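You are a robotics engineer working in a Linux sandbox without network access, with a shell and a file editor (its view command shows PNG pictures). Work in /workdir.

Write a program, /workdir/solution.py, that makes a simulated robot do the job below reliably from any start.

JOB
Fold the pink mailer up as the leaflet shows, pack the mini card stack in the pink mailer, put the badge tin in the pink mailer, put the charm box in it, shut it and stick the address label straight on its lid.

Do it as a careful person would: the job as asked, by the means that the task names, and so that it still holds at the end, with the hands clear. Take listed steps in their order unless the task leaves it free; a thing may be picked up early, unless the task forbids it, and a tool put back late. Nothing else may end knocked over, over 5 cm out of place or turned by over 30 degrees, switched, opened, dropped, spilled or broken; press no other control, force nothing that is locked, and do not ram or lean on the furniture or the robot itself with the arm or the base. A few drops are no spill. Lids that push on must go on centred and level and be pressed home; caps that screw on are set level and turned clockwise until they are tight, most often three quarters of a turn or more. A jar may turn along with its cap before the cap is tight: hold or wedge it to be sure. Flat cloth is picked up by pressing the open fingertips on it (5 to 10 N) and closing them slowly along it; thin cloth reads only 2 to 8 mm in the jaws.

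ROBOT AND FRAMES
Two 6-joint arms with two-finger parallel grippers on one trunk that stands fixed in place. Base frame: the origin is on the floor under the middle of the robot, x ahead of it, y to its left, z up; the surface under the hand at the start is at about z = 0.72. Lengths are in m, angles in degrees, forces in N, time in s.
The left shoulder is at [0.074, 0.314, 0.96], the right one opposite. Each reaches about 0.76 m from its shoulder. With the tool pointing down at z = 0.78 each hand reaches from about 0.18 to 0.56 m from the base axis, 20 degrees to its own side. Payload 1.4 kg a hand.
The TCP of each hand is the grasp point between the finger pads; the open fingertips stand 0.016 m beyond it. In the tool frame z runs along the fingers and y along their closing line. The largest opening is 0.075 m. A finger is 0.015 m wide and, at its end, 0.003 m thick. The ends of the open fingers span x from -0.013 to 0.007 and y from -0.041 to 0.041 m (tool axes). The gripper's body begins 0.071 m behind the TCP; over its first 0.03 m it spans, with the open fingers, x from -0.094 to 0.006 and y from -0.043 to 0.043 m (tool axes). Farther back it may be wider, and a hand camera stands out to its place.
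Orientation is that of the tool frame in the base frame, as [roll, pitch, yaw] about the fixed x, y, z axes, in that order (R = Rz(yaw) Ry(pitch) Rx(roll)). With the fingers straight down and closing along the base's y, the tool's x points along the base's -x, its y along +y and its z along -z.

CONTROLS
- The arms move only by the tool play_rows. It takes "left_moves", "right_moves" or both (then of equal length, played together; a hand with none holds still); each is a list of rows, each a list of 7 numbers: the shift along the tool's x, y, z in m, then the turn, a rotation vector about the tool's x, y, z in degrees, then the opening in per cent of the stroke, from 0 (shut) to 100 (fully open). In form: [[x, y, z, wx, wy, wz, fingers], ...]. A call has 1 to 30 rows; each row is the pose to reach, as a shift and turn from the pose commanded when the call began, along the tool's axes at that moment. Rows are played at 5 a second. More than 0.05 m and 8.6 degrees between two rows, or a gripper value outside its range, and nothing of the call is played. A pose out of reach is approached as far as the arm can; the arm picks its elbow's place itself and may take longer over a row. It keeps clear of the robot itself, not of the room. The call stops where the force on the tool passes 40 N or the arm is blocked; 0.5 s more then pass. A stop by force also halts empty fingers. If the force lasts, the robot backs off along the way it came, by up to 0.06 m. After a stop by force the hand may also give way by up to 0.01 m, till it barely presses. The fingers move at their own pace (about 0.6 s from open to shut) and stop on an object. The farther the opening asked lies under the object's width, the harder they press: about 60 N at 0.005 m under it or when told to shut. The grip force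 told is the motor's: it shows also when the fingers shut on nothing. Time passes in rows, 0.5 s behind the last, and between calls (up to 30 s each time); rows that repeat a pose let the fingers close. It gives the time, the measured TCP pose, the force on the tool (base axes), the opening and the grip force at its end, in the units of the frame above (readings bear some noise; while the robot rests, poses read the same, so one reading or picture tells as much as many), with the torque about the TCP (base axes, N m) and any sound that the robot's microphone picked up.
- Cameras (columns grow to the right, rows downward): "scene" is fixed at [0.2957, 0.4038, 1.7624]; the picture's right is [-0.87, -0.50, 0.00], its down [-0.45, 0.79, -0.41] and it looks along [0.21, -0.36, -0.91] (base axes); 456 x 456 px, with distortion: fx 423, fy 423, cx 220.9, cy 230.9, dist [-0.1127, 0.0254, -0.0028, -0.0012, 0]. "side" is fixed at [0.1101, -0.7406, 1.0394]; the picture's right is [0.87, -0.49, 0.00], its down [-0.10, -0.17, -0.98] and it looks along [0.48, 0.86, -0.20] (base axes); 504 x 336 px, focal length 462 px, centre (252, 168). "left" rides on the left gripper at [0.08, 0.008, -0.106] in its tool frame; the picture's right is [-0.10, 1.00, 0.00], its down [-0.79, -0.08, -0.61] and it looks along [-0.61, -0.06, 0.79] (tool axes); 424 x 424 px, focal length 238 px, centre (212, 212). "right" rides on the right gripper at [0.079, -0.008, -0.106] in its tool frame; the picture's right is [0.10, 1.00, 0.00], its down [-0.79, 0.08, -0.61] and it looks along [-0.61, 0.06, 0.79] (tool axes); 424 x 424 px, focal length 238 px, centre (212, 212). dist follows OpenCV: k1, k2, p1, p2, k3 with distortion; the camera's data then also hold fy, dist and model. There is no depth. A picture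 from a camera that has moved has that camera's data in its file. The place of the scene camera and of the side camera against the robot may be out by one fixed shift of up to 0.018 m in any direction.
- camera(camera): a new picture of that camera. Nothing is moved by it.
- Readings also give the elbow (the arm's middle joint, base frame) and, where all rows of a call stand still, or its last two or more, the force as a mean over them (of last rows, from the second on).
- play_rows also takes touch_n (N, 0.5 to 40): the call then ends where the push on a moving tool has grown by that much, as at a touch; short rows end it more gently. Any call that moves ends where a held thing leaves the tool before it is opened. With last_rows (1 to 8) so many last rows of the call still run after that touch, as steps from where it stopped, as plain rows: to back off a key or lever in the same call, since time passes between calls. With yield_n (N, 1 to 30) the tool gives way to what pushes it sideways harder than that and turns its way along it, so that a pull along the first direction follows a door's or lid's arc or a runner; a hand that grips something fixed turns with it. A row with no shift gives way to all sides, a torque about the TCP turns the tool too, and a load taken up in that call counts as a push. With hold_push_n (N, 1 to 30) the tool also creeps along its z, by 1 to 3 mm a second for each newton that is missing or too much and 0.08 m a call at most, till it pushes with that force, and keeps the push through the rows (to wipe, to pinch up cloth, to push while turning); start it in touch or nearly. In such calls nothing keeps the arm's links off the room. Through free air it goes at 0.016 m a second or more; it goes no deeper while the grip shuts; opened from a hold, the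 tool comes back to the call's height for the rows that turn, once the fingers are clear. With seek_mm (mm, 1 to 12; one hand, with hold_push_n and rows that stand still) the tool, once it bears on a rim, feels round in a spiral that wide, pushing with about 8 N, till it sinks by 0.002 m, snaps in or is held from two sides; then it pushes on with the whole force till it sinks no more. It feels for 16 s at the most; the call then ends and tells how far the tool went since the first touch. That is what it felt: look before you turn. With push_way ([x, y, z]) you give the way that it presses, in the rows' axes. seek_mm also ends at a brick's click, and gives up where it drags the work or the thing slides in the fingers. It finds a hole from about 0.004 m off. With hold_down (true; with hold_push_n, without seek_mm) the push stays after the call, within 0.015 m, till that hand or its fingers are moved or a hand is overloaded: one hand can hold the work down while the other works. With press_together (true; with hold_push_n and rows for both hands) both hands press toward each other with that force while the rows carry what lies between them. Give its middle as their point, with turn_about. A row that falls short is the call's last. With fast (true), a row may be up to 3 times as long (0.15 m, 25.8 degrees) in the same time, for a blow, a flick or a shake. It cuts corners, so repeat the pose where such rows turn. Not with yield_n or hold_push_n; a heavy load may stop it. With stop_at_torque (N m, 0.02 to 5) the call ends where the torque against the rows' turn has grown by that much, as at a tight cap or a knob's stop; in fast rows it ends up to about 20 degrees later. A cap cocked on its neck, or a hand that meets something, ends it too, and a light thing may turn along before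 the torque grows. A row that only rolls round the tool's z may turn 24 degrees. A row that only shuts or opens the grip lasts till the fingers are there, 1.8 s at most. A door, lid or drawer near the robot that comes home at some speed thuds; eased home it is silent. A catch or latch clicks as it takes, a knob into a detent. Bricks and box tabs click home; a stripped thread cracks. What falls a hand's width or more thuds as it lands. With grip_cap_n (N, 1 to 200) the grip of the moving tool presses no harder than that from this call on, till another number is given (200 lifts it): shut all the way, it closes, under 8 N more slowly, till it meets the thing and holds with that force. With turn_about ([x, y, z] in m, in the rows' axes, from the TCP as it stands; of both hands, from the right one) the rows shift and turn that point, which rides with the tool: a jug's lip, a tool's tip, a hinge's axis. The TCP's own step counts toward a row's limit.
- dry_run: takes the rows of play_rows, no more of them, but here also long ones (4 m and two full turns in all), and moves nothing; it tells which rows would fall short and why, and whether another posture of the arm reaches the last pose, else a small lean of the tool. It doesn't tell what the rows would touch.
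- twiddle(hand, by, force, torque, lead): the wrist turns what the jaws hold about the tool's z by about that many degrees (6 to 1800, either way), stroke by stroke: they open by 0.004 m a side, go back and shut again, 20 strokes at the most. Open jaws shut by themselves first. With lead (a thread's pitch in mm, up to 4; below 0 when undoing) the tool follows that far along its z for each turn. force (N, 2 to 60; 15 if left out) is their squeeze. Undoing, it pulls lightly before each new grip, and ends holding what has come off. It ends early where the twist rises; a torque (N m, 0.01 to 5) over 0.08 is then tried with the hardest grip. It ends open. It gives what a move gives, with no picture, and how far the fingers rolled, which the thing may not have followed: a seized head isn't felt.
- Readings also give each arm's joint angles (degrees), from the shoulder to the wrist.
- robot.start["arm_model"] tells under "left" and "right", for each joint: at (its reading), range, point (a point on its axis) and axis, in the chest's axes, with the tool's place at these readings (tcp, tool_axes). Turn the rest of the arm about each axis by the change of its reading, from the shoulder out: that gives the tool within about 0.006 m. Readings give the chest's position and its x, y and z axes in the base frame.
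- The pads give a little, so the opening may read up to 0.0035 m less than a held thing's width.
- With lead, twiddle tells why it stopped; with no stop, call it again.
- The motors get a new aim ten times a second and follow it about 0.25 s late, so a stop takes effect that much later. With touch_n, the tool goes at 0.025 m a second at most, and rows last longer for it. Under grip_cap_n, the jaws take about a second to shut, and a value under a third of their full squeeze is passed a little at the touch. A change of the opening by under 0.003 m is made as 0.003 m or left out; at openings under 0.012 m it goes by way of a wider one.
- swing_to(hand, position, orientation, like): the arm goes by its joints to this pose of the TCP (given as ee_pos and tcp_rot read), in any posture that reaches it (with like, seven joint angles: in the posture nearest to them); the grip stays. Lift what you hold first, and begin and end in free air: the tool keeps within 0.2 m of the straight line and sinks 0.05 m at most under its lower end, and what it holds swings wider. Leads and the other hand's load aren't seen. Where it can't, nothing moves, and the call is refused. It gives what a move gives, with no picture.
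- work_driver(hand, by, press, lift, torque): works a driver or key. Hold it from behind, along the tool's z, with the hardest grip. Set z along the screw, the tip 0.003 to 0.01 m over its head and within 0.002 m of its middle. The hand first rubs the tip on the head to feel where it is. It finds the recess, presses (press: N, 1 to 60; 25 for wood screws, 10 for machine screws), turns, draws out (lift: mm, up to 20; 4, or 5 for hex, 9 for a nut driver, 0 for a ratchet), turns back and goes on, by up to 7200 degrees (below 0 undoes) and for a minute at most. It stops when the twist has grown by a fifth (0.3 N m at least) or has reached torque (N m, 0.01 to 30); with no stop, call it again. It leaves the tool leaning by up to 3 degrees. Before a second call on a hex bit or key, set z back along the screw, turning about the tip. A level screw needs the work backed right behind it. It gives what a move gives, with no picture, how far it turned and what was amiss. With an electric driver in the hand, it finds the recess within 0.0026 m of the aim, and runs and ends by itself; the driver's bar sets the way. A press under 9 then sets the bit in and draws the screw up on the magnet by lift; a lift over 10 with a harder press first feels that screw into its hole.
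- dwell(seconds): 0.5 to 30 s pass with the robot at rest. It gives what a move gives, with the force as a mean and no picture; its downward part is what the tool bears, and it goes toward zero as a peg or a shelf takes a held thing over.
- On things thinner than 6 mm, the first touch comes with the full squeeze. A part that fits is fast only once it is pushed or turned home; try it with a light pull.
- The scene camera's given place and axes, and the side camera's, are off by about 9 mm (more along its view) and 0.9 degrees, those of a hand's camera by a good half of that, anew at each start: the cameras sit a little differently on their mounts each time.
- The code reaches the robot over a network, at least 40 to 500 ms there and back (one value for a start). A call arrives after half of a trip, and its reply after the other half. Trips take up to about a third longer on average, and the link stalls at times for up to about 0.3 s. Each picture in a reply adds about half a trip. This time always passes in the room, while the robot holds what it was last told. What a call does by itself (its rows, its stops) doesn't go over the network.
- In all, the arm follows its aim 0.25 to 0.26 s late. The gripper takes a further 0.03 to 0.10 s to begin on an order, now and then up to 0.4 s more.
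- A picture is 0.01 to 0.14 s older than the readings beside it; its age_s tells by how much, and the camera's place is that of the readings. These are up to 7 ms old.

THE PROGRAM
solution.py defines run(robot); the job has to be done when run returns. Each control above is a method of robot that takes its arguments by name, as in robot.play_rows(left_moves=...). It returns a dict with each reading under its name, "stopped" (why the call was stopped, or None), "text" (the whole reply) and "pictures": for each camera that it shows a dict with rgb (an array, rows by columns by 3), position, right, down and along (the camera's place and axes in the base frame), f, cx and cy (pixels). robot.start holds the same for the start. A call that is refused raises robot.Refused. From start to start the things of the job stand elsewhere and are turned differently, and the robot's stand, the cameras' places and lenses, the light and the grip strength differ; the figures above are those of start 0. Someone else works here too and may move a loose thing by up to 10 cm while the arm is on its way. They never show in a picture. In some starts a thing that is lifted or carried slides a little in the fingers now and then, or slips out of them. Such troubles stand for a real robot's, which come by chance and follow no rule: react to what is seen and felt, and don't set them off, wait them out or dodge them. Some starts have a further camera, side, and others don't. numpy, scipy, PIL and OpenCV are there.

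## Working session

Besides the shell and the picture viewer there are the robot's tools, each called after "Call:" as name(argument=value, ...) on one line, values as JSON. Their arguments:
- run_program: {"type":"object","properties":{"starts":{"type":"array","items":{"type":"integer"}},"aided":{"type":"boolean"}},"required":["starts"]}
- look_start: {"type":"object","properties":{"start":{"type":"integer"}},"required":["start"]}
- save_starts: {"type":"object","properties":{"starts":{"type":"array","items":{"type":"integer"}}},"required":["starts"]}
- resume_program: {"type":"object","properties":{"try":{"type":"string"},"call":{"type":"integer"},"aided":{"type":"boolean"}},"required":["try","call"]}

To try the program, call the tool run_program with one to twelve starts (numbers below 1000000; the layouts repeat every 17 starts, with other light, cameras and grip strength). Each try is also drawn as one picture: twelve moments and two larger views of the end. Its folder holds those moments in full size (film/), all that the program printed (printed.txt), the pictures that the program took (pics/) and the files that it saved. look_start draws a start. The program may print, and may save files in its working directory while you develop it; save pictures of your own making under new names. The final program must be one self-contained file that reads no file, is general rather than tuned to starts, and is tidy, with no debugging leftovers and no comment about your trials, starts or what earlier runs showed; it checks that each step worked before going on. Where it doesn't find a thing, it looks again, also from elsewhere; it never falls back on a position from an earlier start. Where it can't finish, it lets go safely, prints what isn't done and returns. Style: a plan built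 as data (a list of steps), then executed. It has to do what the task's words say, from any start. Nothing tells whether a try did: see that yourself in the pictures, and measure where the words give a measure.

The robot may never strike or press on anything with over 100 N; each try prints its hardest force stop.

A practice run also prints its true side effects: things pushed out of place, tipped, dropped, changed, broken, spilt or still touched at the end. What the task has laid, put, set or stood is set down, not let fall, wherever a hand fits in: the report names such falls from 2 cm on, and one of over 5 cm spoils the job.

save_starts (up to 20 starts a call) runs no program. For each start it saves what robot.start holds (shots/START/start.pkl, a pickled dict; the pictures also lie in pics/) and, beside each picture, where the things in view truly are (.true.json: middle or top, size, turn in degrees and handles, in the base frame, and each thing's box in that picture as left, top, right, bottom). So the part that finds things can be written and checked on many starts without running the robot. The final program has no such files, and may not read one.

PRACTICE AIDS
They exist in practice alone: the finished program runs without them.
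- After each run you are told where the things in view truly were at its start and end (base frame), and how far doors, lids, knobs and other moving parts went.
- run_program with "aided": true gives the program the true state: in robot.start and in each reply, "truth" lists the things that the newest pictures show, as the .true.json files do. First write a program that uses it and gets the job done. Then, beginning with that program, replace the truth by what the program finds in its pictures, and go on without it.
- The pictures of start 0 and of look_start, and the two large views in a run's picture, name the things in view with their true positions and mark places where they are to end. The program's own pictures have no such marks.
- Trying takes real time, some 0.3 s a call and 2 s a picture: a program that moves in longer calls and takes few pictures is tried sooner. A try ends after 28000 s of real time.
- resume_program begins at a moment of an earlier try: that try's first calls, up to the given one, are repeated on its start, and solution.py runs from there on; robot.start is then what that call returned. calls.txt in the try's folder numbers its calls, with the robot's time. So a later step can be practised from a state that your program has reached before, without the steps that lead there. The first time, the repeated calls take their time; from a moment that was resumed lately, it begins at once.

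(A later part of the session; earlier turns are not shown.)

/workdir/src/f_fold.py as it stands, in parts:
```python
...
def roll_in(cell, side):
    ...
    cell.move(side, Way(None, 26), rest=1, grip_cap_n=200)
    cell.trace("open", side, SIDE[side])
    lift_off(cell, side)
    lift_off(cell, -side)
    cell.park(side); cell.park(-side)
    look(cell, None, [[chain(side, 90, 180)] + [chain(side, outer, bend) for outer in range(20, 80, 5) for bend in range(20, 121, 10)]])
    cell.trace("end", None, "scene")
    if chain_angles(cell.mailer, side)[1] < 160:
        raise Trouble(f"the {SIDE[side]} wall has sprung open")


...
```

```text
truly, parts that move: pink mailer left lid wing turns from 90 (shut) to 0 (open) degrees: 0 at the start, 0 to 46.4 on the way, 14.7 at the end; pink mailer left back ear turns from 90 (shut) to 0 (open) degrees: 0 at the start, -6.7 to 140.8 on the way, 79.8 at the end; pink mailer left wall top turns from 90 (shut) to 0 (open) degrees: -0 at the start, -18.3 to 53 on the way, 3 at the end; pink mailer left inner wall turns from 90 (shut) to 0 (open) degrees: -0 at the start, -0.2 to 127.6 on the way, 71.4 at the end; pink mailer left outer wall turns from 90 (shut) to 0 (open) degrees: -0 at the start, -0.2 to 91.8 on the way, 44.9 at the end; pink mailer lid turns from 90 (shut) to 0 (open) degrees: -0 at the start, -0.6 to 12.5 on the way, 1.1 at the end; pink mailer back wall turns from 90 (shut) to 0 (open) degrees: -0 at the start, -0.1 to 138.2 on the way, 62.2 at the end; pink mailer tuck flap turns from 90 (shut) to 0 (open) degrees: -0 at the start, -0 to 98.5 on the way, 55.1 at the end

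start 4: the program ran to its end; ended at 1375 s after 809 calls; force stops 1, the hardest at 48 N; side effects: none; picture: runs/047_start4/film.png
truly, at the start (base frame, m): pink mailer middle [0.464, -0.037, 0.721], turned -104.0 degrees; mini card stack middle [0.553, 0.348, 0.734], turned -85.0 degrees; pink mailer inside top [0.468, -0.038, 0.723], turned -104.0 degrees; badge tin middle [0.464, 0.327, 0.734], turned -99.0 degrees; charm box middle [0.373, 0.355, 0.734], turned -94.0 degrees; address label middle [0.507, -0.438, 0.795], turned -90.0 degrees; pink mailer right front ear middle [0.359, -0.121, 0.721], turned to -0.0 degrees (shut 90.0, open 0.0); pink mailer front wall middle [0.384, -0.017, 0.721], turned to 0.0 degrees (shut 90.0, open 0.0); pink mailer right outer wall middle [0.435, -0.153, 0.721], turned to -0.0 degrees (shut 90.0, open 0.0); pink mailer right wall top middle [0.426, -0.187, 0.721], turned to -0.0 degrees (shut 90.0, open 0.0); pink mailer right inner wall middle [0.418, -0.22, 0.721], turned to -0.0 degrees (shut 90.0, open 0.0); pink mailer right back ear middle [0.517, -0.161, 0.721], turned to 0.0 degrees (shut 90.0, open 0.0); pink mailer left front ear middle [0.412, 0.087, 0.721], turned to -0.0 degrees (shut 90.0, open 0.0); pink mailer back wall middle [0.545, -0.057, 0.721], turned to -0.0 degrees (shut 90.0, open 0.0); pink mailer left outer wall middle [0.494, 0.079, 0.721], turned to -0.0 degrees (shut 90.0, open 0.0); gift project board middle [0.463, 0.357, 0.723], turned -89.0 degrees
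truly, at the end (base frame, m): pink mailer middle [0.4, -0.05, 0.721], turned -85.0 degrees; mini card stack middle [0.553, 0.348, 0.734], turned -85.0 degrees; pink mailer inside top [0.404, -0.05, 0.723], turned -85.0 degrees; badge tin middle [0.464, 0.327, 0.734], turned -99.0 degrees; charm box middle [0.375, 0.358, 0.734], turned -91.0 degrees; address label middle [0.507, -0.438, 0.795], turned -90.0 degrees; pink mailer right inner wall middle [0.41, -0.161, 0.8], turned to 74.6 degrees (shut 90.0, open 0.0); pink mailer right front ear middle [0.376, -0.138, 0.754], turned to 88.6 degrees (shut 90.0, open 0.0); pink mailer left lid wing middle [0.494, 0.048, 0.824], turned to 57.2 degrees (shut 90.0, open 0.0); pink mailer front wall middle [0.346, -0.055, 0.753], turned to 84.3 degrees (shut 90.0, open 0.0); pink mailer right wall top middle [0.412, -0.179, 0.774], turned to 3.8 degrees (shut 90.0, open 0.0); pink mailer right outer wall middle [0.41, -0.158, 0.746], turned to 51.5 degrees (shut 90.0, open 0.0); pink mailer right back ear middle [0.459, -0.133, 0.759], turned to 83.8 degrees (shut 90.0, open 0.0); pink mailer tuck flap middle [0.538, -0.038, 0.88], turned to 53.4 degrees (shut 90.0, open 0.0); pink mailer lid middle [0.518, -0.04, 0.813], turned to 1.0 degrees (shut 90.0, open 0.0); pink mailer left back ear middle [0.444, 0.043, 0.759], turned to 78.4 degrees (shut 90.0, open 0.0)
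truly, parts that move: pink mailer right front ear turns from 90 (shut) to 0 (open) degrees: -0 at the start, -12.4 to 152.1 on the way, 88.6 at the end; pink mailer front wall turns from 90 (shut) to 0 (open) degrees: 0 at the start, 0 to 140.9 on the way, 84.3 at the end; pink mailer right outer wall turns from 90 (shut) to 0 (open) degrees: -0 at the start, -0.2 to 91.8 on the way, 51.5 at the end; pink mailer right wall top turns from 90 (shut) to 0 (open) degrees: -0 at the start, -8.3 to 59.4 on the way, 3.8 at the end; pink mailer right inner wall turns from 90 (shut) to 0 (open) degrees: -0 at the start, -0 to 130.8 on the way, 74.6 at the end; pink mailer right back ear turns from 90 (shut) to 0 (open) degrees: 0 at the start, -2 to 145.1 on the way, 83.8 at the end; pink mailer left front ear turns from 90 (shut) to 0 (open) degrees: -0 at the start, -12.4 to 140.6 on the way, 81 at the end; pink mailer back wall turns from 90 (shut) to 0 (open) degrees: -0 at the start, -0.1 to 117.8 on the way, 53.5 at the end

start 6: the program ran to its end; ended at 1642 s after 809 calls; force stops 0; side effects: none; picture: runs/047_start6/film.png
truly, at the start (base frame, m): pink mailer middle [0.379, 0.035, 0.721], turned -98.0 degrees; mini card stack middle [0.535, 0.41, 0.734], turned 20.0 degrees; pink mailer inside top [0.383, 0.034, 0.723], turned -98.0 degrees; badge tin middle [0.579, 0.329, 0.734], turned 6.0 degrees; charm box middle [0.576, 0.234, 0.734], turned 11.0 degrees; address label middle [0.458, -0.385, 0.795], turned -66.0 degrees; pink mailer right front ear middle [0.284, -0.061, 0.721], turned to -0.0 degrees (shut 90.0, open 0.0); pink mailer front wall middle [0.297, 0.046, 0.721], turned to 0.0 degrees (shut 90.0, open 0.0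); pink mailer right outer wall middle [0.363, -0.084, 0.721], turned to -0.0 degrees (shut 90.0, open 0.0); pink mailer right wall top middle [0.358, -0.118, 0.721], turned to -0.0 degrees (shut 90.0, open 0.0); pink mailer right inner wall middle [0.354, -0.152, 0.721], turned to -0.0 degrees (shut 90.0, open 0.0); pink mailer right back ear middle [0.445, -0.082, 0.721], turned to 0.0 degrees (shut 90.0, open 0.0); pink mailer back wall middle [0.461, 0.024, 0.721], turned to -0.0 degrees (shut 90.0, open 0.0); pink mailer left front ear middle [0.312, 0.152, 0.721], turned to -0.0 degrees (shut 90.0, open 0.0); pink mailer left outer wall middle [0.395, 0.154, 0.721], turned to -0.0 degrees (shut 90.0, open 0.0); pink mailer right lid wing middle [0.528, -0.086, 0.721], turned to 0.0 degrees (shut 90.0, open 0.0)
truly, at the end (base frame, m): pink mailer middle [0.355, -0.057, 0.721], turned -71.0 degrees; mini card stack middle [0.355, -0.057, 0.731], turned 110.0 degrees; pink mailer inside top [0.358, -0.056, 0.723], turned -71.0 degrees; badge tin middle [0.36, -0.056, 0.747], turned 10.0 degrees; charm box middle [0.359, -0.061, 0.763], turned -70.0 degrees; address label middle [0.458, -0.385, 0.795], turned -66.0 degrees; pink mailer right inner wall middle [0.39, -0.16, 0.8], turned to 76.6 degrees (shut 90.0, open 0.0); pink mailer right front ear middle [0.352, -0.149, 0.754], turned to 85.7 degrees (shut 90.0, open 0.0); pink mailer front wall middle [0.303, -0.075, 0.753], turned to 84.2 degrees (shut 90.0, open 0.0); pink mailer right wall top middle [0.396, -0.178, 0.775], turned to 3.3 degrees (shut 90.0, open 0.0); pink mailer left lid wing middle [0.411, 0.038, 0.831], turned to 103.0 degrees (shut 90.0, open 0.0); pink mailer right outer wall middle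 [0.39, -0.158, 0.747], turned to 53.4 degrees (shut 90.0, open 0.0); pink mailer tuck flap middle [0.462, -0.02, 0.89], turned to 56.3 degrees (shut 90.0, open 0.0); pink mailer right back ear middle [0.425, -0.119, 0.759], turned to 99.8 degrees (shut 90.0, open 0.0); pink mailer right lid wing middle [0.458, -0.098, 0.832], turned to 101.8 degrees (shut 90.0, open 0.0); pink mailer lid middle [0.453, -0.023, 0.821], turned to 1.2 degrees (shut 90.0, open 0.0)
truly, parts that move: pink mailer right front ear turns from 90 (shut) to 0 (open) degrees: -0 at the start, -12 to 148.6 on the way, 85.7 at the end; pink mailer front wall turns from 90 (shut) to 0 (open) degrees: 0 at the start, 0 to 140.7 on the way, 84.2 at the end; pink mailer right outer wall turns from 90 (shut) to 0 (open) degrees: -0 at the start, -0.1 to 94.8 on the way, 53.4 at the end; pink mailer right wall top turns from 90 (shut) to 0 (open) degrees: -0 at the start, -24.1 to 58.3 on the way, 3.3 at the end; pink mailer right inner wall turns from 90 (shut) to 0 (open) degrees: -0 at the start, -0.1 to 132.9 on the way, 76.6 at the end; pink mailer right back ear turns from 90 (shut) to 0 (open) degrees: 0 at the start, -5.8 to 168.1 on the way, 99.8 at the end; pink mailer back wall turns from 90 (shut) to 0 (open) degrees: -0 at the start, -0.1 to 137.7 on the way, 61.6 at the end; pink mailer left front ear turns from 90 (shut) to 0 (open) degrees: -0 at the start, -12 to 162.7 on the way, 93.9 at the end

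start 8: the program ran to its end; ended at 1379 s after 736 calls; force stops 0; side effects: none; picture: runs/047_start8/film.png
truly, at the start (base frame, m): pink mailer middle [0.42, -0.17, 0.721], turned -105.0 degrees; mini card stack middle [0.36, 0.145, 0.734], turned 112.0 degrees; pink mailer inside top [0.423, -0.171, 0.723], turned -105.0 degrees; badge tin middle [0.44, 0.191, 0.734], turned 98.0 degrees; charm box middle [0.534, 0.19, 0.734], turned 103.0 degrees; address label middle [0.456, -0.515, 0.795], turned -55.0 degrees; pink mailer front wall middle [0.34, -0.148, 0.721], turned to 0.0 degrees (shut 90.0, open 0.0); pink mailer right front ear middle [0.313, -0.253, 0.721], turned to -0.0 degrees (shut 90.0, open 0.0); pink mailer right outer wall middle [0.389, -0.286, 0.721], turned to -0.0 degrees (shut 90.0, open 0.0); pink mailer right wall top middle [0.38, -0.319, 0.721], turned to -0.0 degrees (shut 90.0, open 0.0); pink mailer left front ear middle [0.368, -0.045, 0.721], turned to -0.0 degrees (shut 90.0, open 0.0); pink mailer back wall middle [0.5, -0.191, 0.721], turned to -0.0 degrees (shut 90.0, open 0.0); pink mailer right inner wall middle [0.371, -0.352, 0.721], turned to -0.0 degrees (shut 90.0, open 0.0); pink mailer right back ear middle [0.471, -0.295, 0.721], turned to 0.0 degrees (shut 90.0, open 0.0); pink mailer left outer wall middle [0.45, -0.054, 0.721], turned to -0.0 degrees (shut 90.0, open 0.0); pink mailer left wall top middle [0.459, -0.02, 0.721], turned to -0.0 degrees (shut 90.0, open 0.0)
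truly, at the end (base frame, m): pink mailer middle [0.35, -0.073, 0.721], turned -110.0 degrees; mini card stack middle [0.352, -0.08, 0.731], turned 70.0 degrees; pink mailer inside top [0.353, -0.075, 0.723], turned -110.0 degrees; badge tin middle [0.353, -0.077, 0.747], turned -36.0 degrees; charm box middle [0.348, -0.089, 0.763], turned 70.0 degrees; address label middle [0.456, -0.515, 0.795], turned -55.0 degrees; pink mailer left front ear middle [0.347, 0.015, 0.754], turned to 98.0 degrees (shut 90.0, open 0.0); pink mailer left inner wall middle [0.39, 0.037, 0.799], turned to 72.1 degrees (shut 90.0, open 0.0); pink mailer front wall middle [0.298, -0.054, 0.752], turned to 83.5 degrees (shut 90.0, open 0.0); pink mailer left wall top middle [0.395, 0.051, 0.771], turned to 3.9 degrees (shut 90.0, open 0.0); pink mailer right lid wing middle [0.413, -0.203, 0.821], turned to 0.1 degrees (shut 90.0, open 0.0); pink mailer left outer wall middle [0.387, 0.029, 0.745], turned to 48.4 degrees (shut 90.0, open 0.0); pink mailer tuck flap middle [0.455, -0.112, 0.89], turned to 57.0 degrees (shut 90.0, open 0.0); pink mailer left back ear middle [0.423, -0.006, 0.759], turned to 82.3 degrees (shut 90.0, open 0.0); pink mailer left lid wing middle [0.453, -0.035, 0.832], turned to 103.1 degrees (shut 90.0, open 0.0); pink mailer lid middle [0.447, -0.109, 0.822], turned to 1.1 degrees (shut 90.0, open 0.0)
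truly, parts that move: pink mailer front wall turns from 90 (shut) to 0 (open) degrees: 0 at the start, 0 to 139.7 on the way, 83.5 at the end; pink mailer right front ear turns from 90 (shut) to 0 (open) degrees: -0 at the start, -9.8 to 147.1 on the way, 84.2 at the end; pink mailer right outer wall turns from 90 (shut) to 0 (open) degrees: -0 at the start, -0.1 to 81.3 on the way, 43.6 at the end; pink mailer right wall top turns from 90 (shut) to 0 (open) degrees: -0 at the start, -1.4 to 12.1 on the way, 0.9 at the end; pink mailer left front ear turns from 90 (shut) to 0 (open) degrees: -0 at the start, -9.8 to 165.1 on the way, 98 at the end; pink mailer back wall turns from 90 (shut) to 0 (open) degrees: -0 at the start, -0.1 to 138.5 on the way, 61.8 at the end; pink mailer right inner wall turns from 90 (shut) to 0 (open) degrees: -0 at the start, -0.4 to 85.3 on the way, 41.4 at the end; pink mailer right back ear turns from 90 (shut) to 0 (open) degrees: 0 at the start, -7.4 to 140 on the way, 79.9 at the end

start 10: the program ran to its end; ended at 1446 s after 747 calls; force stops 1, the hardest at 40 N; side effects: none; picture: runs/047_start10/film.png
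truly, at the start (base frame, m): pink mailer middle [0.343, -0.035, 0.721], turned -111.0 degrees; mini card stack middle [0.353, 0.382, 0.734], turned 81.0 degrees; pink mailer inside top [0.347, -0.036, 0.723], turned -111.0 degrees; badge tin middle [0.445, 0.382, 0.734], turned 67.0 degrees; charm box middle [0.526, 0.333, 0.734], turned 72.0 degrees; address label middle [0.381, -0.304, 0.795], turned -101.0 degrees; pink mailer front wall middle [0.266, -0.005, 0.721], turned to 0.0 degrees (shut 90.0, open 0.0); pink mailer right front ear middle [0.228, -0.106, 0.721], turned to -0.0 degrees (shut 90.0, open 0.0); pink mailer left front ear middle [0.306, 0.095, 0.721], turned to -0.0 degrees (shut 90.0, open 0.0); pink mailer right outer wall middle [0.3, -0.147, 0.721], turned to -0.0 degrees (shut 90.0, open 0.0); pink mailer right wall top middle [0.288, -0.179, 0.721], turned to -0.0 degrees (shut 90.0, open 0.0); pink mailer left outer wall middle [0.386, 0.077, 0.721], turned to -0.0 degrees (shut 90.0, open 0.0); pink mailer back wall middle [0.421, -0.065, 0.721], turned to -0.0 degrees (shut 90.0, open 0.0); pink mailer right back ear middle [0.381, -0.164, 0.721], turned to 0.0 degrees (shut 90.0, open 0.0); pink mailer right inner wall middle [0.275, -0.211, 0.721], turned to -0.0 degrees (shut 90.0, open 0.0); pink mailer left wall top middle [0.399, 0.11, 0.721], turned to -0.0 degrees (shut 90.0, open 0.0)
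truly, at the end (base frame, m): pink mailer middle [0.364, 0.004, 0.721], turned -98.0 degrees; mini card stack middle [0.367, 0.005, 0.731], turned -98.0 degrees; pink mailer inside top [0.368, 0.004, 0.723], turned -98.0 degrees; badge tin middle [0.368, 0.002, 0.747], turned -18.0 degrees; charm box middle [0.367, -0.001, 0.763], turned -97.0 degrees; address label middle [0.38, -0.304, 0.795], turned -101.0 degrees; label feeder middle [0.423, -0.313, 0.757], turned -101.0 degrees; gift project board middle [0.438, 0.353, 0.723], turned 77.0 degrees; pink mailer right inner wall middle [0.339, -0.183, 0.722], turned to 0.0 degrees (shut 90.0, open 0.0); pink mailer right wall top middle [0.343, -0.149, 0.721], turned to -0.0 degrees (shut 90.0, open 0.0); pink mailer left wall top middle [0.38, 0.124, 0.779], turned to 12.2 degrees (shut 90.0, open 0.0)
truly, parts that move: pink mailer front wall turns from 90 (shut) to 0 (open) degrees: 0 at the start, 0 to 0.2 on the way, 0.2 at the end; pink mailer right front ear turns from 90 (shut) to 0 (open) degrees: -0 at the start, -0 to 1.4 on the way, 1.3 at the end; pink mailer left front ear turns from 90 (shut) to 0 (open) degrees: -0 at the start, -0 to -0 on the way, 0 at the end; pink mailer right outer wall turns from 90 (shut) to 0 (open) degrees: -0 at the start, -0 to 0.6 on the way, 0 at the end; pink mailer right wall top turns from 90 (shut) to 0 (open) degrees: -0 at the start, -0.1 to 0.4 on the way, -0 at the end; pink mailer left outer wall turns from 90 (shut) to 0 (open) degrees: -0 at the start, -0.2 to 113.6 on the way, 59.8 at the end; pink mailer back wall turns from 90 (shut) to 0 (open) degrees: -0 at the start, -0.1 to 0.3 on the way, 0 at the end; pink mailer right back ear turns from 90 (shut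) to 0 (open) degrees: 0 at the start, 0 to 1.4 on the way, 1.3 at the end

start 11: the program ran to its end; ended at 1403 s after 838 calls; force stops 1, the hardest at 40 N; side effects: none; picture: runs/047_start11/film.png
truly, at the start (base frame, m): pink mailer middle [0.309, -0.099, 0.721], turned -96.0 degrees; mini card stack middle [0.588, 0.169, 0.734], turned -105.0 degrees; pink mailer inside top [0.313, -0.099, 0.723], turned -96.0 degrees; badge tin middle [0.497, 0.179, 0.734], turned -119.0 degrees; charm box middle [0.421, 0.236, 0.734], turned -114.0 degrees; address label middle [0.422, -0.469, 0.795], turned -90.0 degrees; pink mailer left inner wall middle [0.327, 0.089, 0.721], turned to -0.0 degrees (shut 90.0, open 0.0); pink mailer left wall top middle [0.324, 0.055, 0.721], turned to -0.0 degrees (shut 90.0, open 0.0); pink mailer left outer wall middle [0.32, 0.021, 0.721], turned to -0.0 degrees (shut 90.0, open 0.0); gift project board middle [0.506, 0.207, 0.723], turned -109.0 degrees; pink mailer left back ear middle [0.4, 0.0, 0.721], turned to 0.0 degrees (shut 90.0, open 0.0); pink mailer left front ear middle [0.238, 0.016, 0.721], turned to -0.0 degrees (shut 90.0, open 0.0); pink mailer right outer wall middle [0.297, -0.218, 0.721], turned to -0.0 degrees (shut 90.0, open 0.0); pink mailer front wall middle [0.226, -0.091, 0.721], turned to 0.0 degrees (shut 90.0, open 0.0); pink mailer right front ear middle [0.217, -0.198, 0.721], turned to -0.0 degrees (shut 90.0, open 0.0); pink mailer left lid wing middle [0.482, -0.015, 0.721], turned to 0.0 degrees (shut 90.0, open 0.0)
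truly, at the end (base frame, m): pink mailer middle [0.353, -0.074, 0.721], turned -77.0 degrees; mini card stack middle [0.362, -0.073, 0.731], turned 104.0 degrees; pink mailer inside top [0.357, -0.073, 0.723], turned -77.0 degrees; badge tin middle [0.361, -0.073, 0.747], turned -177.0 degrees; charm box middle [0.361, -0.074, 0.763], turned 104.0 degrees; address label middle [0.422, -0.469, 0.795], turned -90.0 degrees; pink mailer right front ear middle [0.341, -0.166, 0.754], turned to 85.7 degrees (shut 90.0, open 0.0); pink mailer right inner wall middle [0.378, -0.182, 0.786], turned to 65.7 degrees (shut 90.0, open 0.0); pink mailer right wall top middle [0.383, -0.207, 0.767], turned to 41.0 degrees (shut 90.0, open 0.0); pink mailer front wall middle [0.3, -0.086, 0.752], turned to 83.5 degrees (shut 90.0, open 0.0); pink mailer left lid wing middle [0.423, 0.042, 0.827], turned to 25.0 degrees (shut 90.0, open 0.0); pink mailer right outer wall middle [0.378, -0.184, 0.742], turned to 41.2 degrees (shut 90.0, open 0.0); pink mailer right back ear middle [0.416, -0.144, 0.759], turned to 96.5 degrees (shut 90.0, open 0.0); pink mailer tuck flap middle [0.461, -0.05, 0.892], turned to 55.0 degrees (shut 90.0, open 0.0); pink mailer left inner wall middle [0.329, 0.034, 0.8], turned to 75.5 degrees (shut 90.0, open 0.0); pink mailer back wall middle [0.418, -0.06, 0.75], turned to 62.8 degrees (shut 90.0, open 0.0)
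truly, parts that move: pink mailer left inner wall turns from 90 (shut) to 0 (open) degrees: -0 at the start, -0.1 to 135.4 on the way, 75.5 at the end; pink mailer left wall top turns from 90 (shut) to 0 (open) degrees: -0 at the start, -27.9 to 55.4 on the way, 2.7 at the end; pink mailer left outer wall turns from 90 (shut) to 0 (open) degrees: -0 at the start, -0.1 to 95.4 on the way, 52.7 at the end; pink mailer left back ear turns from 90 (shut) to 0 (open) degrees: 0 at the start, -6 to 163.4 on the way, 96.9 at the end; pink mailer left front ear turns from 90 (shut) to 0 (open) degrees: -0 at the start, -9.7 to 165.3 on the way, 98.3 at the end; pink mailer right outer wall turns from 90 (shut) to 0 (open) degrees: -0 at the start, -0.3 to 90.5 on the way, 41.2 at the end; pink mailer front wall turns from 90 (shut) to 0 (open) degrees: 0 at the start, 0 to 139.6 on the way, 83.5 at the end; pink mailer right front ear turns from 90 (shut) to 0 (open) degrees: -0 at the start, -9.7 to 148.9 on the way, 85.7 at the end

start 12: the program ran to its end; ended at 1547 s after 800 calls; force stops 1, the hardest at 40 N; side effects: none; picture: runs/047_start12/film.png
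truly, at the start (base frame, m): pink mailer middle [0.273, -0.031, 0.721], turned -65.0 degrees; mini card stack middle [0.356, 0.334, 0.734], turned 82.0 degrees; pink mailer inside top [0.277, -0.03, 0.723], turned -65.0 degrees; badge tin middle [0.448, 0.336, 0.734], turned 68.0 degrees; charm box middle [0.53, 0.288, 0.734], turned 73.0 degrees; address label middle [0.388, -0.345, 0.795], turned -98.0 degrees; pink mailer front wall middle [0.198, -0.066, 0.721], turned to 0.0 degrees (shut 90.0, open 0.0); pink mailer back wall middle [0.349, 0.003, 0.721], turned to -0.0 degrees (shut 90.0, open 0.0); pink mailer right outer wall middle [0.323, -0.14, 0.721], turned to -0.0 degrees (shut 90.0, open 0.0); pink mailer right front ear middle [0.244, -0.163, 0.721], turned to -0.0 degrees (shut 90.0, open 0.0); pink mailer right back ear middle [0.392, -0.095, 0.721], turned to 0.0 degrees (shut 90.0, open 0.0); pink mailer right wall top middle [0.338, -0.172, 0.721], turned to -0.0 degrees (shut 90.0, open 0.0); pink mailer left outer wall middle [0.223, 0.078, 0.721], turned to -0.0 degrees (shut 90.0, open 0.0); pink mailer left front ear middle [0.154, 0.032, 0.721], turned to -0.0 degrees (shut 90.0, open 0.0); pink mailer left back ear middle [0.302, 0.1, 0.721], turned to 0.0 degrees (shut 90.0, open 0.0); pink mailer right inner wall middle [0.352, -0.203, 0.721], turned to -0.0 degrees (shut 90.0, open 0.0)
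truly, at the end (base frame, m): pink mailer middle [0.438, -0.079, 0.721], turned -67.0 degrees; mini card stack middle [0.442, -0.08, 0.731], turned 112.0 degrees; pink mailer inside top [0.442, -0.078, 0.723], turned -67.0 degrees; badge tin middle [0.442, -0.081, 0.747], turned 12.0 degrees; charm box middle [0.444, -0.081, 0.763], turned -65.0 degrees; address label middle [0.388, -0.345, 0.795], turned -99.0 degrees; pink mailer left lid wing middle [0.502, 0.049, 0.82], turned to 44.9 degrees (shut 90.0, open 0.0); pink mailer tuck flap middle [0.571, -0.023, 0.876], turned to 53.9 degrees (shut 90.0, open 0.0); pink mailer right front ear middle [0.424, -0.18, 0.759], turned to 82.5 degrees (shut 90.0, open 0.0); pink mailer right back ear middle [0.521, -0.14, 0.759], turned to 81.0 degrees (shut 90.0, open 0.0); pink mailer front wall middle [0.373, -0.107, 0.746], turned to 52.0 degrees (shut 90.0, open 0.0); pink mailer lid middle [0.55, -0.032, 0.81], turned to 0.8 degrees (shut 90.0, open 0.0); pink mailer left back ear middle [0.452, 0.034, 0.756], turned to 52.0 degrees (shut 90.0, open 0.0); pink mailer right lid wing middle [0.589, -0.124, 0.81], turned to 0.1 degrees (shut 90.0, open 0.0); pink mailer back wall middle [0.504, -0.051, 0.746], turned to 51.1 degrees (shut 90.0, open 0.0); pink mailer right outer wall middle [0.485, -0.19, 0.722], turned to 0.1 degrees (shut 90.0, open 0.0)
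truly, parts that move: pink mailer front wall turns from 90 (shut) to 0 (open) degrees: 0 at the start, 0 to 110.3 on the way, 52 at the end; pink mailer back wall turns from 90 (shut) to 0 (open) degrees: -0 at the start, -0.1 to 120.3 on the way, 51.1 at the end; pink mailer right outer wall turns from 90 (shut) to 0 (open) degrees: -0 at the start, -3.1 to 4 on the way, 0.1 at the end; pink mailer right front ear turns from 90 (shut) to 0 (open) degrees: -0 at the start, -0 to 146.5 on the way, 82.5 at the end; pink mailer right back ear turns from 90 (shut) to 0 (open) degrees: 0 at the start, -2.3 to 143.8 on the way, 81 at the end; pink mailer right wall top turns from 90 (shut) to 0 (open) degrees: -0 at the start, -0 to 1 on the way, 0.9 at the end; pink mailer left outer wall turns from 90 (shut) to 0 (open) degrees: -0 at the start, -0.4 to 90.4 on the way, 40.9 at the end; pink mailer left front ear turns from 90 (shut) to 0 (open) degrees: -0 at the start, -0 to 90 on the way, 52 at the end

start 13: the program ran to its end; ended at 1628 s after 813 calls; force stops 1, the hardest at 40 N; side effects: none; picture: runs/047_start13/film.png
truly, at the start (base frame, m): pink mailer middle [0.333, -0.207, 0.721], turned -116.0 degrees; mini card stack middle [0.4, 0.168, 0.734], turned 100.0 degrees; pink mailer inside top [0.337, -0.208, 0.723], turned -116.0 degrees; badge tin middle [0.488, 0.197, 0.734], turned 86.0 degrees; charm box middle [0.58, 0.176, 0.734], turned 91.0 degrees; address label middle [0.439, -0.551, 0.795], turned -80.0 degrees; pink mailer right back ear middle [0.358, -0.339, 0.721], turned to 0.0 degrees (shut 90.0, open 0.0); pink mailer back wall middle [0.408, -0.244, 0.721], turned to -0.0 degrees (shut 90.0, open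 0.0); pink mailer right outer wall middle [0.28, -0.314, 0.721], turned to -0.0 degrees (shut 90.0, open 0.0); pink mailer right wall top middle [0.264, -0.345, 0.721], turned to -0.0 degrees (shut 90.0, open 0.0); pink mailer right lid wing middle [0.436, -0.369, 0.721], turned to 0.0 degrees (shut 90.0, open 0.0); pink mailer lid middle [0.481, -0.28, 0.721], turned to -0.0 degrees (shut 90.0, open 0.0); pink mailer right front ear middle [0.212, -0.267, 0.721], turned to -0.0 degrees (shut 90.0, open 0.0); pink mailer right inner wall middle [0.249, -0.376, 0.721], turned to -0.0 degrees (shut 90.0, open 0.0); pink mailer front wall middle [0.259, -0.17, 0.721], turned to 0.0 degrees (shut 90.0, open 0.0); pink mailer left back ear middle [0.454, -0.147, 0.721], turned to 0.0 degrees (shut 90.0, open 0.0)
truly, at the end (base frame, m): pink mailer middle [0.33, -0.05, 0.721], turned -76.0 degrees; mini card stack middle [0.335, -0.053, 0.731], turned 105.0 degrees; pink mailer inside top [0.334, -0.049, 0.723], turned -76.0 degrees; badge tin middle [0.335, -0.052, 0.747], turned 5.0 degrees; charm box middle [0.335, -0.055, 0.763], turned 105.0 degrees; address label middle [0.439, -0.551, 0.795], turned -80.0 degrees; pink mailer right inner wall middle [0.357, -0.156, 0.798], turned to 71.9 degrees (shut 90.0, open 0.0); pink mailer right front ear middle [0.32, -0.139, 0.754], turned to 91.6 degrees (shut 90.0, open 0.0); pink mailer front wall middle [0.277, -0.063, 0.753], turned to 84.1 degrees (shut 90.0, open 0.0); pink mailer left lid wing middle [0.393, 0.041, 0.832], turned to 103.1 degrees (shut 90.0, open 0.0); pink mailer right wall top middle [0.362, -0.176, 0.773], turned to 13.1 degrees (shut 90.0, open 0.0); pink mailer right outer wall middle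 [0.357, -0.155, 0.746], turned to 50.6 degrees (shut 90.0, open 0.0); pink mailer tuck flap middle [0.439, -0.022, 0.89], turned to 57.2 degrees (shut 90.0, open 0.0); pink mailer right back ear middle [0.395, -0.121, 0.759], turned to 88.1 degrees (shut 90.0, open 0.0); pink mailer right lid wing middle [0.429, -0.098, 0.832], turned to 103.0 degrees (shut 90.0, open 0.0); pink mailer lid middle [0.43, -0.024, 0.822], turned to 1.1 degrees (shut 90.0, open 0.0)
truly, parts that move: pink mailer right back ear turns from 90 (shut) to 0 (open) degrees: 0 at the start, -6.4 to 148.8 on the way, 88.1 at the end; pink mailer back wall turns from 90 (shut) to 0 (open) degrees: -0 at the start, -0.1 to 138 on the way, 61.8 at the end; pink mailer right outer wall turns from 90 (shut) to 0 (open) degrees: -0 at the start, -0.2 to 91.5 on the way, 50.6 at the end; pink mailer right wall top turns from 90 (shut) to 0 (open) degrees: -0 at the start, -2.8 to 56.9 on the way, 13.1 at the end; pink mailer right lid wing turns from 90 (shut) to 0 (open) degrees: 0 at the start, 0 to 171.8 on the way, 103 at the end; pink mailer lid turns from 90 (shut) to 0 (open) degrees: -0 at the start, -0.4 to 9.2 on the way, 1.1 at the end; pink mailer right front ear turns from 90 (shut) to 0 (open) degrees: -0 at the start, -11.6 to 155.4 on the way, 91.6 at the end; pink mailer right inner wall turns from 90 (shut) to 0 (open) degrees: -0 at the start, -0.7 to 126.6 on the way, 71.9 at the end

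start 14: the program ran to its end; ended at 1506 s after 831 calls; force stops 0; side effects: none; picture: runs/047_start14/film.png
truly, at the start (base frame, m): pink mailer middle [0.421, -0.03, 0.721], turned -114.0 degrees; mini card stack middle [0.392, 0.455, 0.734], turned 1.0 degrees; pink mailer inside top [0.425, -0.032, 0.723], turned -114.0 degrees; badge tin middle [0.407, 0.364, 0.734], turned -13.0 degrees; charm box middle [0.372, 0.276, 0.734], turned -8.0 degrees; address label middle [0.516, -0.315, 0.795], turned -88.0 degrees; pink mailer left front ear middle [0.39, 0.101, 0.721], turned to -0.0 degrees (shut 90.0, open 0.0); pink mailer front wall middle [0.345, 0.003, 0.721], turned to 0.0 degrees (shut 90.0, open 0.0); pink mailer left outer wall middle [0.47, 0.079, 0.721], turned to -0.0 degrees (shut 90.0, open 0.0); pink mailer left wall top middle [0.484, 0.111, 0.721], turned to -0.0 degrees (shut 90.0, open 0.0); pink mailer left inner wall middle [0.497, 0.142, 0.721], turned to -0.0 degrees (shut 90.0, open 0.0); pink mailer right inner wall middle [0.345, -0.203, 0.721], turned to -0.0 degrees (shut 90.0, open 0.0); gift project board middle [0.377, 0.366, 0.723], turned -3.0 degrees; pink mailer right wall top middle [0.359, -0.172, 0.721], turned to -0.0 degrees (shut 90.0, open 0.0); label feeder middle [0.56, -0.313, 0.757], turned -88.0 degrees; pink mailer right front ear middle [0.303, -0.096, 0.721], turned to -0.0 degrees (shut 90.0, open 0.0)
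truly, at the end (base frame, m): pink mailer middle [0.349, -0.048, 0.721], turned -104.0 degrees; mini card stack middle [0.36, -0.049, 0.731], turned -104.0 degrees; pink mailer inside top [0.353, -0.049, 0.723], turned -104.0 degrees; badge tin middle [0.357, -0.056, 0.747], turned 156.0 degrees; charm box middle [0.372, 0.276, 0.734], turned -8.0 degrees; address label middle [0.516, -0.315, 0.795], turned -88.0 degrees; pink mailer left front ear middle [0.34, 0.047, 0.754], turned to 79.2 degrees (shut 90.0, open 0.0); pink mailer left inner wall middle [0.376, 0.061, 0.786], turned to 75.3 degrees (shut 90.0, open 0.0); pink mailer right lid wing middle [0.428, -0.17, 0.82], turned to -1.4 degrees (shut 90.0, open 0.0); pink mailer front wall middle [0.296, -0.034, 0.753], turned to 84.5 degrees (shut 90.0, open 0.0); pink mailer left wall top middle [0.382, 0.085, 0.766], turned to 30.0 degrees (shut 90.0, open 0.0); pink mailer left outer wall middle [0.376, 0.061, 0.742], turned to 41.3 degrees (shut 90.0, open 0.0); pink mailer left back ear middle [0.416, 0.026, 0.759], turned to 82.9 degrees (shut 90.0, open 0.0); pink mailer tuck flap middle [0.461, -0.076, 0.889], turned to 56.3 degrees (shut 90.0, open 0.0); pink mailer lid middle [0.452, -0.073, 0.821], turned to 1.1 degrees (shut 90.0, open 0.0); pink mailer left lid wing middle [0.47, 0.024, 0.824], turned to 16.7 degrees (shut 90.0, open 0.0)
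truly, parts that move: pink mailer left front ear turns from 90 (shut) to 0 (open) degrees: -0 at the start, -13.2 to 138.5 on the way, 79.2 at the end; pink mailer front wall turns from 90 (shut) to 0 (open) degrees: 0 at the start, 0 to 141.3 on the way, 84.5 at the end; pink mailer left outer wall turns from 90 (shut) to 0 (open) degrees: -0 at the start, -0.1 to 93.1 on the way, 41.3 at the end; pink mailer left wall top turns from 90 (shut) to 0 (open) degrees: -0 at the start, -10.4 to 57.8 on the way, 30 at the end; pink mailer left inner wall turns from 90 (shut) to 0 (open) degrees: -0 at the start, -0.1 to 132.9 on the way, 75.3 at the end; pink mailer right inner wall turns from 90 (shut) to 0 (open) degrees: -0 at the start, -0.7 to 131.1 on the way, 72.9 at the end; pink mailer right wall top turns from 90 (shut) to 0 (open) degrees: -0 at the start, -7.5 to 58.8 on the way, 10.7 at the end; pink mailer right front ear turns from 90 (shut) to 0 (open) degrees: -0 at the start, -13.2 to 152.7 on the way, 89.9 at the end

start 15: the program ran to its end; ended at 2229 s after 1209 calls; force stops 2, the hardest at 40 N; side effects: none; picture: runs/047_start15/film.png
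truly, at the start (base frame, m): pink mailer middle [0.407, -0.016, 0.721], turned -105.0 degrees; mini card stack middle [0.285, 0.364, 0.734], turned 99.0 degrees; pink mailer inside top [0.411, -0.017, 0.723], turned -105.0 degrees; badge tin middle [0.373, 0.392, 0.734], turned 85.0 degrees; charm box middle [0.466, 0.37, 0.734], turned 90.0 degrees; address label middle [0.425, -0.42, 0.795], turned -100.0 degrees; label feeder middle [0.468, -0.427, 0.757], turned -100.0 degrees; gift project board middle [0.376, 0.362, 0.723], turned 95.0 degrees; pink mailer left front ear middle [0.356, 0.109, 0.721], turned to -0.0 degrees (shut 90.0, open 0.0); pink mailer left inner wall middle [0.456, 0.166, 0.721], turned to -0.0 degrees (shut 90.0, open 0.0); pink mailer right inner wall middle [0.358, -0.198, 0.721], turned to -0.0 degrees (shut 90.0, open 0.0); pink mailer left wall top middle [0.447, 0.133, 0.721], turned to -0.0 degrees (shut 90.0, open 0.0); pink mailer left outer wall middle [0.438, 0.1, 0.721], turned to -0.0 degrees (shut 90.0, open 0.0); pink mailer right wall top middle [0.367, -0.166, 0.721], turned to -0.0 degrees (shut 90.0, open 0.0); pink mailer front wall middle [0.327, 0.005, 0.721], turned to 0.0 degrees (shut 90.0, open 0.0); pink mailer right outer wall middle [0.376, -0.132, 0.721], turned to -0.0 degrees (shut 90.0, open 0.0)
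truly, at the end (base frame, m): pink mailer middle [0.382, -0.118, 0.721], turned -81.0 degrees; mini card stack middle [0.385, -0.12, 0.731], turned 98.0 degrees; pink mailer inside top [0.386, -0.118, 0.723], turned -81.0 degrees; badge tin middle [0.387, -0.12, 0.747], turned -2.0 degrees; charm box middle [0.387, -0.123, 0.763], turned -82.0 degrees; address label middle [0.425, -0.42, 0.795], turned -100.0 degrees; pink mailer left lid wing middle [0.46, -0.009, 0.827], turned to 29.2 degrees (shut 90.0, open 0.0); pink mailer right front ear middle [0.352, -0.211, 0.758], turned to 84.5 degrees (shut 90.0, open 0.0); pink mailer tuck flap middle [0.493, -0.102, 0.891], turned to 54.6 degrees (shut 90.0, open 0.0); pink mailer front wall middle [0.318, -0.128, 0.75], turned to 64.6 degrees (shut 90.0, open 0.0); pink mailer right back ear middle [0.44, -0.199, 0.758], turned to 80.8 degrees (shut 90.0, open 0.0); pink mailer lid middle [0.484, -0.103, 0.822], turned to 1.1 degrees (shut 90.0, open 0.0); pink mailer right lid wing middle [0.499, -0.202, 0.822], turned to -1.0 degrees (shut 90.0, open 0.0); pink mailer back wall middle [0.448, -0.109, 0.75], turned to 62.5 degrees (shut 90.0, open 0.0); pink mailer right outer wall middle [0.4, -0.237, 0.722], turned to 0.0 degrees (shut 90.0, open 0.0); pink mailer left back ear middle [0.431, -0.002, 0.748], turned to -0.8 degrees (shut 90.0, open 0.0)
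truly, parts that move: pink mailer left front ear turns from 90 (shut) to 0 (open) degrees: -0 at the start, -5.9 to -0 on the way, -0.8 at the end; pink mailer left inner wall turns from 90 (shut) to 0 (open) degrees: -0 at the start, -0.1 to 126.4 on the way, 66.8 at the end; pink mailer right inner wall turns from 90 (shut) to 0 (open) degrees: -0 at the start, -0.1 to -0 on the way, -0 at the end; pink mailer left wall top turns from 90 (shut) to 0 (open) degrees: -0 at the start, -1.6 to 58.3 on the way, 31.2 at the end; pink mailer left outer wall turns from 90 (shut) to 0 (open) degrees: -0 at the start, -0.2 to 2.8 on the way, 0 at the end; pink mailer right wall top turns from 90 (shut) to 0 (open) degrees: -0 at the start, -0 to 1 on the way, 0.3 at the end; pink mailer front wall turns from 90 (shut) to 0 (open) degrees: 0 at the start, 0 to 136.6 on the way, 64.6 at the end; pink mailer right outer wall turns from 90 (shut) to 0 (open) degrees: -0 at the start, -0 to 2.3 on the way, 0 at the end
```

```bash
cd /workdir; ls -l --time-style=+%H:%M runs/047_*/out.txt | awk '{print $6,$7}' | tr '\n' ' '; echo; for d in runs/047_*; do ls -l --time-style=+%H:%M $d/look_*.jpg | head -1 | awk '{printf "%s ",$6}'; done; echo; cat > dev/tr.sh <<'E'
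#!/bin/bash
# tr.sh RUN: steps with troubles
cd /workdir; for d in runs/$1_*; do echo -n "${d##*start}: "; awk '/^>>/{s=$0; sub(/>> /,"",s)} /TROUBLE/{t=$0; sub(/ *TROUBLE /,"",t); gsub(/the /,"",t); printf "[%s: %s] ", s, substr(t,1,46)} /SOUND/{printf "<%s %s> ", s, $4} /Error/{print}' $d/out.txt; echo; done
E
chmod +x dev/tr.sh; dev/tr.sh 047 | sed 's/wall has sprung open/sprung/g; s/arms cannot get at work/NOWAY/g'
```

```text
20:36 runs/047_start0/out.txt 20:24 runs/047_start1/out.txt 20:29 runs/047_start10/out.txt 20:39 runs/047_start11/out.txt 20:37 runs/047_start12/out.txt 20:42 runs/047_start13/out.txt 20:41 runs/047_start14/out.txt 20:53 runs/047_start15/out.txt 20:39 runs/047_start3/out.txt 20:38 runs/047_start4/out.txt 20:46 runs/047_start6/out.txt 20:34 runs/047_start8/out.txt 
19:35 19:36 19:38 19:37 19:37 19:36 19:35 19:36 19:35 19:37 19:36 19:36 
0: [pry left inner wall: a move fell short] [roll_in 1: left sprung] [roll_in 1: left sprung] [roll_in -1: NOWAY] [roll_in -1: right sprung] [pack mini card stack: NOWAY] [pack mini card stack: NOWAY] [fold_wing 1: NOWAY] [fold_wing 1: NOWAY] [fold_wing -1: NOWAY] [fold_wing -1: NOWAY] 
1: [fold_ear -1 1: NOWAY] [fold_ear -1 1: NOWAY] [roll_in 1: left sprung] [roll_in 1: a move ended early (stopped in row 6 (left han] [pry right inner wall: right inner wall does not come up] [pry right inner wall: a move fell short] [hoist -1: a move ended early (stopped in row 11 (left ha] [hoist -1: a move ended early (stopped in row 11 (left ha] [roll_in -1: NOWAY] [roll_in -1: NOWAY] [fold_wing 1: NOWAY] [fold_wing 1: NOWAY] [fold_wing -1: NOWAY] [fold_wing -1: NOWAY] 
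10: [pry front wall: a move fell short] [pry front wall: NOWAY] [raise_back_wall 1 126: NOWAY] [raise_back_wall 1 126: NOWAY] [fold_ear -1 -1: NOWAY] [fold_ear -1 -1: NOWAY] [fold_ear -1 1: NOWAY] [fold_ear -1 1: NOWAY] [fold_ear 1 -1: NOWAY] [fold_ear 1 -1: NOWAY] [fold_ear 1 1: NOWAY] [fold_ear 1 1: NOWAY] [roll_in 1: a move ended early (stopped in row 5 (right ha] [roll_in 1: left sprung] [pry right inner wall: right inner wall does not come up] [pry right inner wall: NOWAY] [hoist -1: NOWAY] [hoist -1: NOWAY] [roll_in -1: NOWAY] [roll_in -1: NOWAY] [fold_wing 1: NOWAY] [fold_wing 1: NOWAY] [fold_wing -1: NOWAY] [fold_wing -1: NOWAY] [crease_tuck: NOWAY] [crease_tuck: NOWAY] 
11: [pry left lid wing: a move ended early (stopped in row 2 (right ha] [roll_in 1: left sprung] [roll_in 1: left sprung] [roll_in -1: right sprung] [roll_in -1: right sprung] [pack charm box: charm box is not in fingers] [fold_wing -1: NOWAY] [fold_wing -1: NOWAY] 
12: [fold_ear -1 1: NOWAY] [fold_ear 1 -1: a move ended early (stopped in row 8 (left han] [roll_in 1: a move fell short] [roll_in 1: a move fell short] [pry right inner wall: NOWAY] [pry right inner wall: NOWAY] [roll_in -1: NOWAY] [roll_in -1: NOWAY] [fold_wing 1: NOWAY] [fold_wing 1: NOWAY] [fold_wing -1: NOWAY] [fold_wing -1: NOWAY] 
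13: [roll_in 1: left sprung] [roll_in 1: left sprung] [roll_in -1: right sprung] [roll_in -1: a move ended early (stopped in row 5 (right ha] 
14: [pry left inner wall: a move fell short] [roll_in 1: left sprung] [roll_in 1: left sprung] [roll_in -1: right sprung] [roll_in -1: right sprung] [pack charm box: charm box does not stay where it was seen] [pack charm box: charm box does not stay where it was seen] [fold_wing 1: NOWAY] [fold_wing 1: NOWAY] [fold_wing -1: NOWAY] [fold_wing -1: NOWAY] 
15: [carry_over -1 146: a move ended early (stopped in row 18 (left ha] [fold_ear -1 1: NOWAY] [pry left inner wall: a move fell short] [hoist 1: a move ended early (stopped in row 2 (right ha] [roll_in 1: left sprung] [roll_in 1: left sprung] [pry right inner wall: NOWAY] [pry right inner wall: NOWAY] [hoist -1: NOWAY] [hoist -1: NOWAY] [roll_in -1: NOWAY] [roll_in -1: NOWAY] [fold_wing 1: NOWAY] [fold_wing 1: NOWAY] [fold_wing -1: NOWAY] [fold_wing -1: NOWAY] 
3: [swing_front_wall 100 4: mailer has moved] [roll_in 1: left sprung] [roll_in 1: left sprung] [roll_in -1: right sprung] [roll_in -1: a move ended early (stopped in row 1 (right ha] [pack badge tin: badge tin is not in fingers] [pack badge tin: badge tin is not in fingers] [pack charm box: charm box is not in fingers] [pack charm box: charm box is not in fingers] [fold_wing 1: NOWAY] [fold_wing 1: NOWAY] [fold_wing -1: NOWAY] [fold_wing -1: NOWAY] [crease_tuck: a move fell short] 
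4: [pry left lid wing: a move ended early (stopped in row 7 (right ha] [carry_over 1 146: NOWAY] [carry_over 1 146: NOWAY] [pry left inner wall: a move fell short] [roll_in 1: left sprung] [roll_in 1: left sprung] [roll_in -1: right sprung] [roll_in -1: a move ended early (stopped in row 4 (right ha] [pack mini card stack: mini card stack is not in fingers] [pack mini card stack: mini card stack is not in fingers] [pack badge tin: badge tin is not in fingers] [pack badge tin: badge tin is not in fingers] [pack charm box: charm box is not in fingers] [pack charm box: charm box is not in fingers] [fold_wing 1: NOWAY] [fold_wing 1: NOWAY] [fold_wing -1: NOWAY] [fold_wing -1: NOWAY] [crease_tuck: a move fell short] 
6: [pry left lid wing: a move ended early (stopped in row 7 (right ha] [pry left lid wing: a move ended early (stopped in row 7 (right ha] [carry_over 1 146: left hand cannot reach along its way] [pry left inner wall: a move fell short] [roll_in 1: left sprung] [roll_in 1: left sprung] [roll_in -1: right sprung] [roll_in -1: right sprung] 
8: [pry left lid wing: a move ended early (stopped in row 1 (right ha] [roll_in 1: left sprung] [roll_in 1: a move fell short] [roll_in -1: a move ended early (stopped in row 11 (left ha] [roll_in -1: a move ended early (stopped in row 11 (left ha] [fold_wing -1: NOWAY] [fold_wing -1: NOWAY] 
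```

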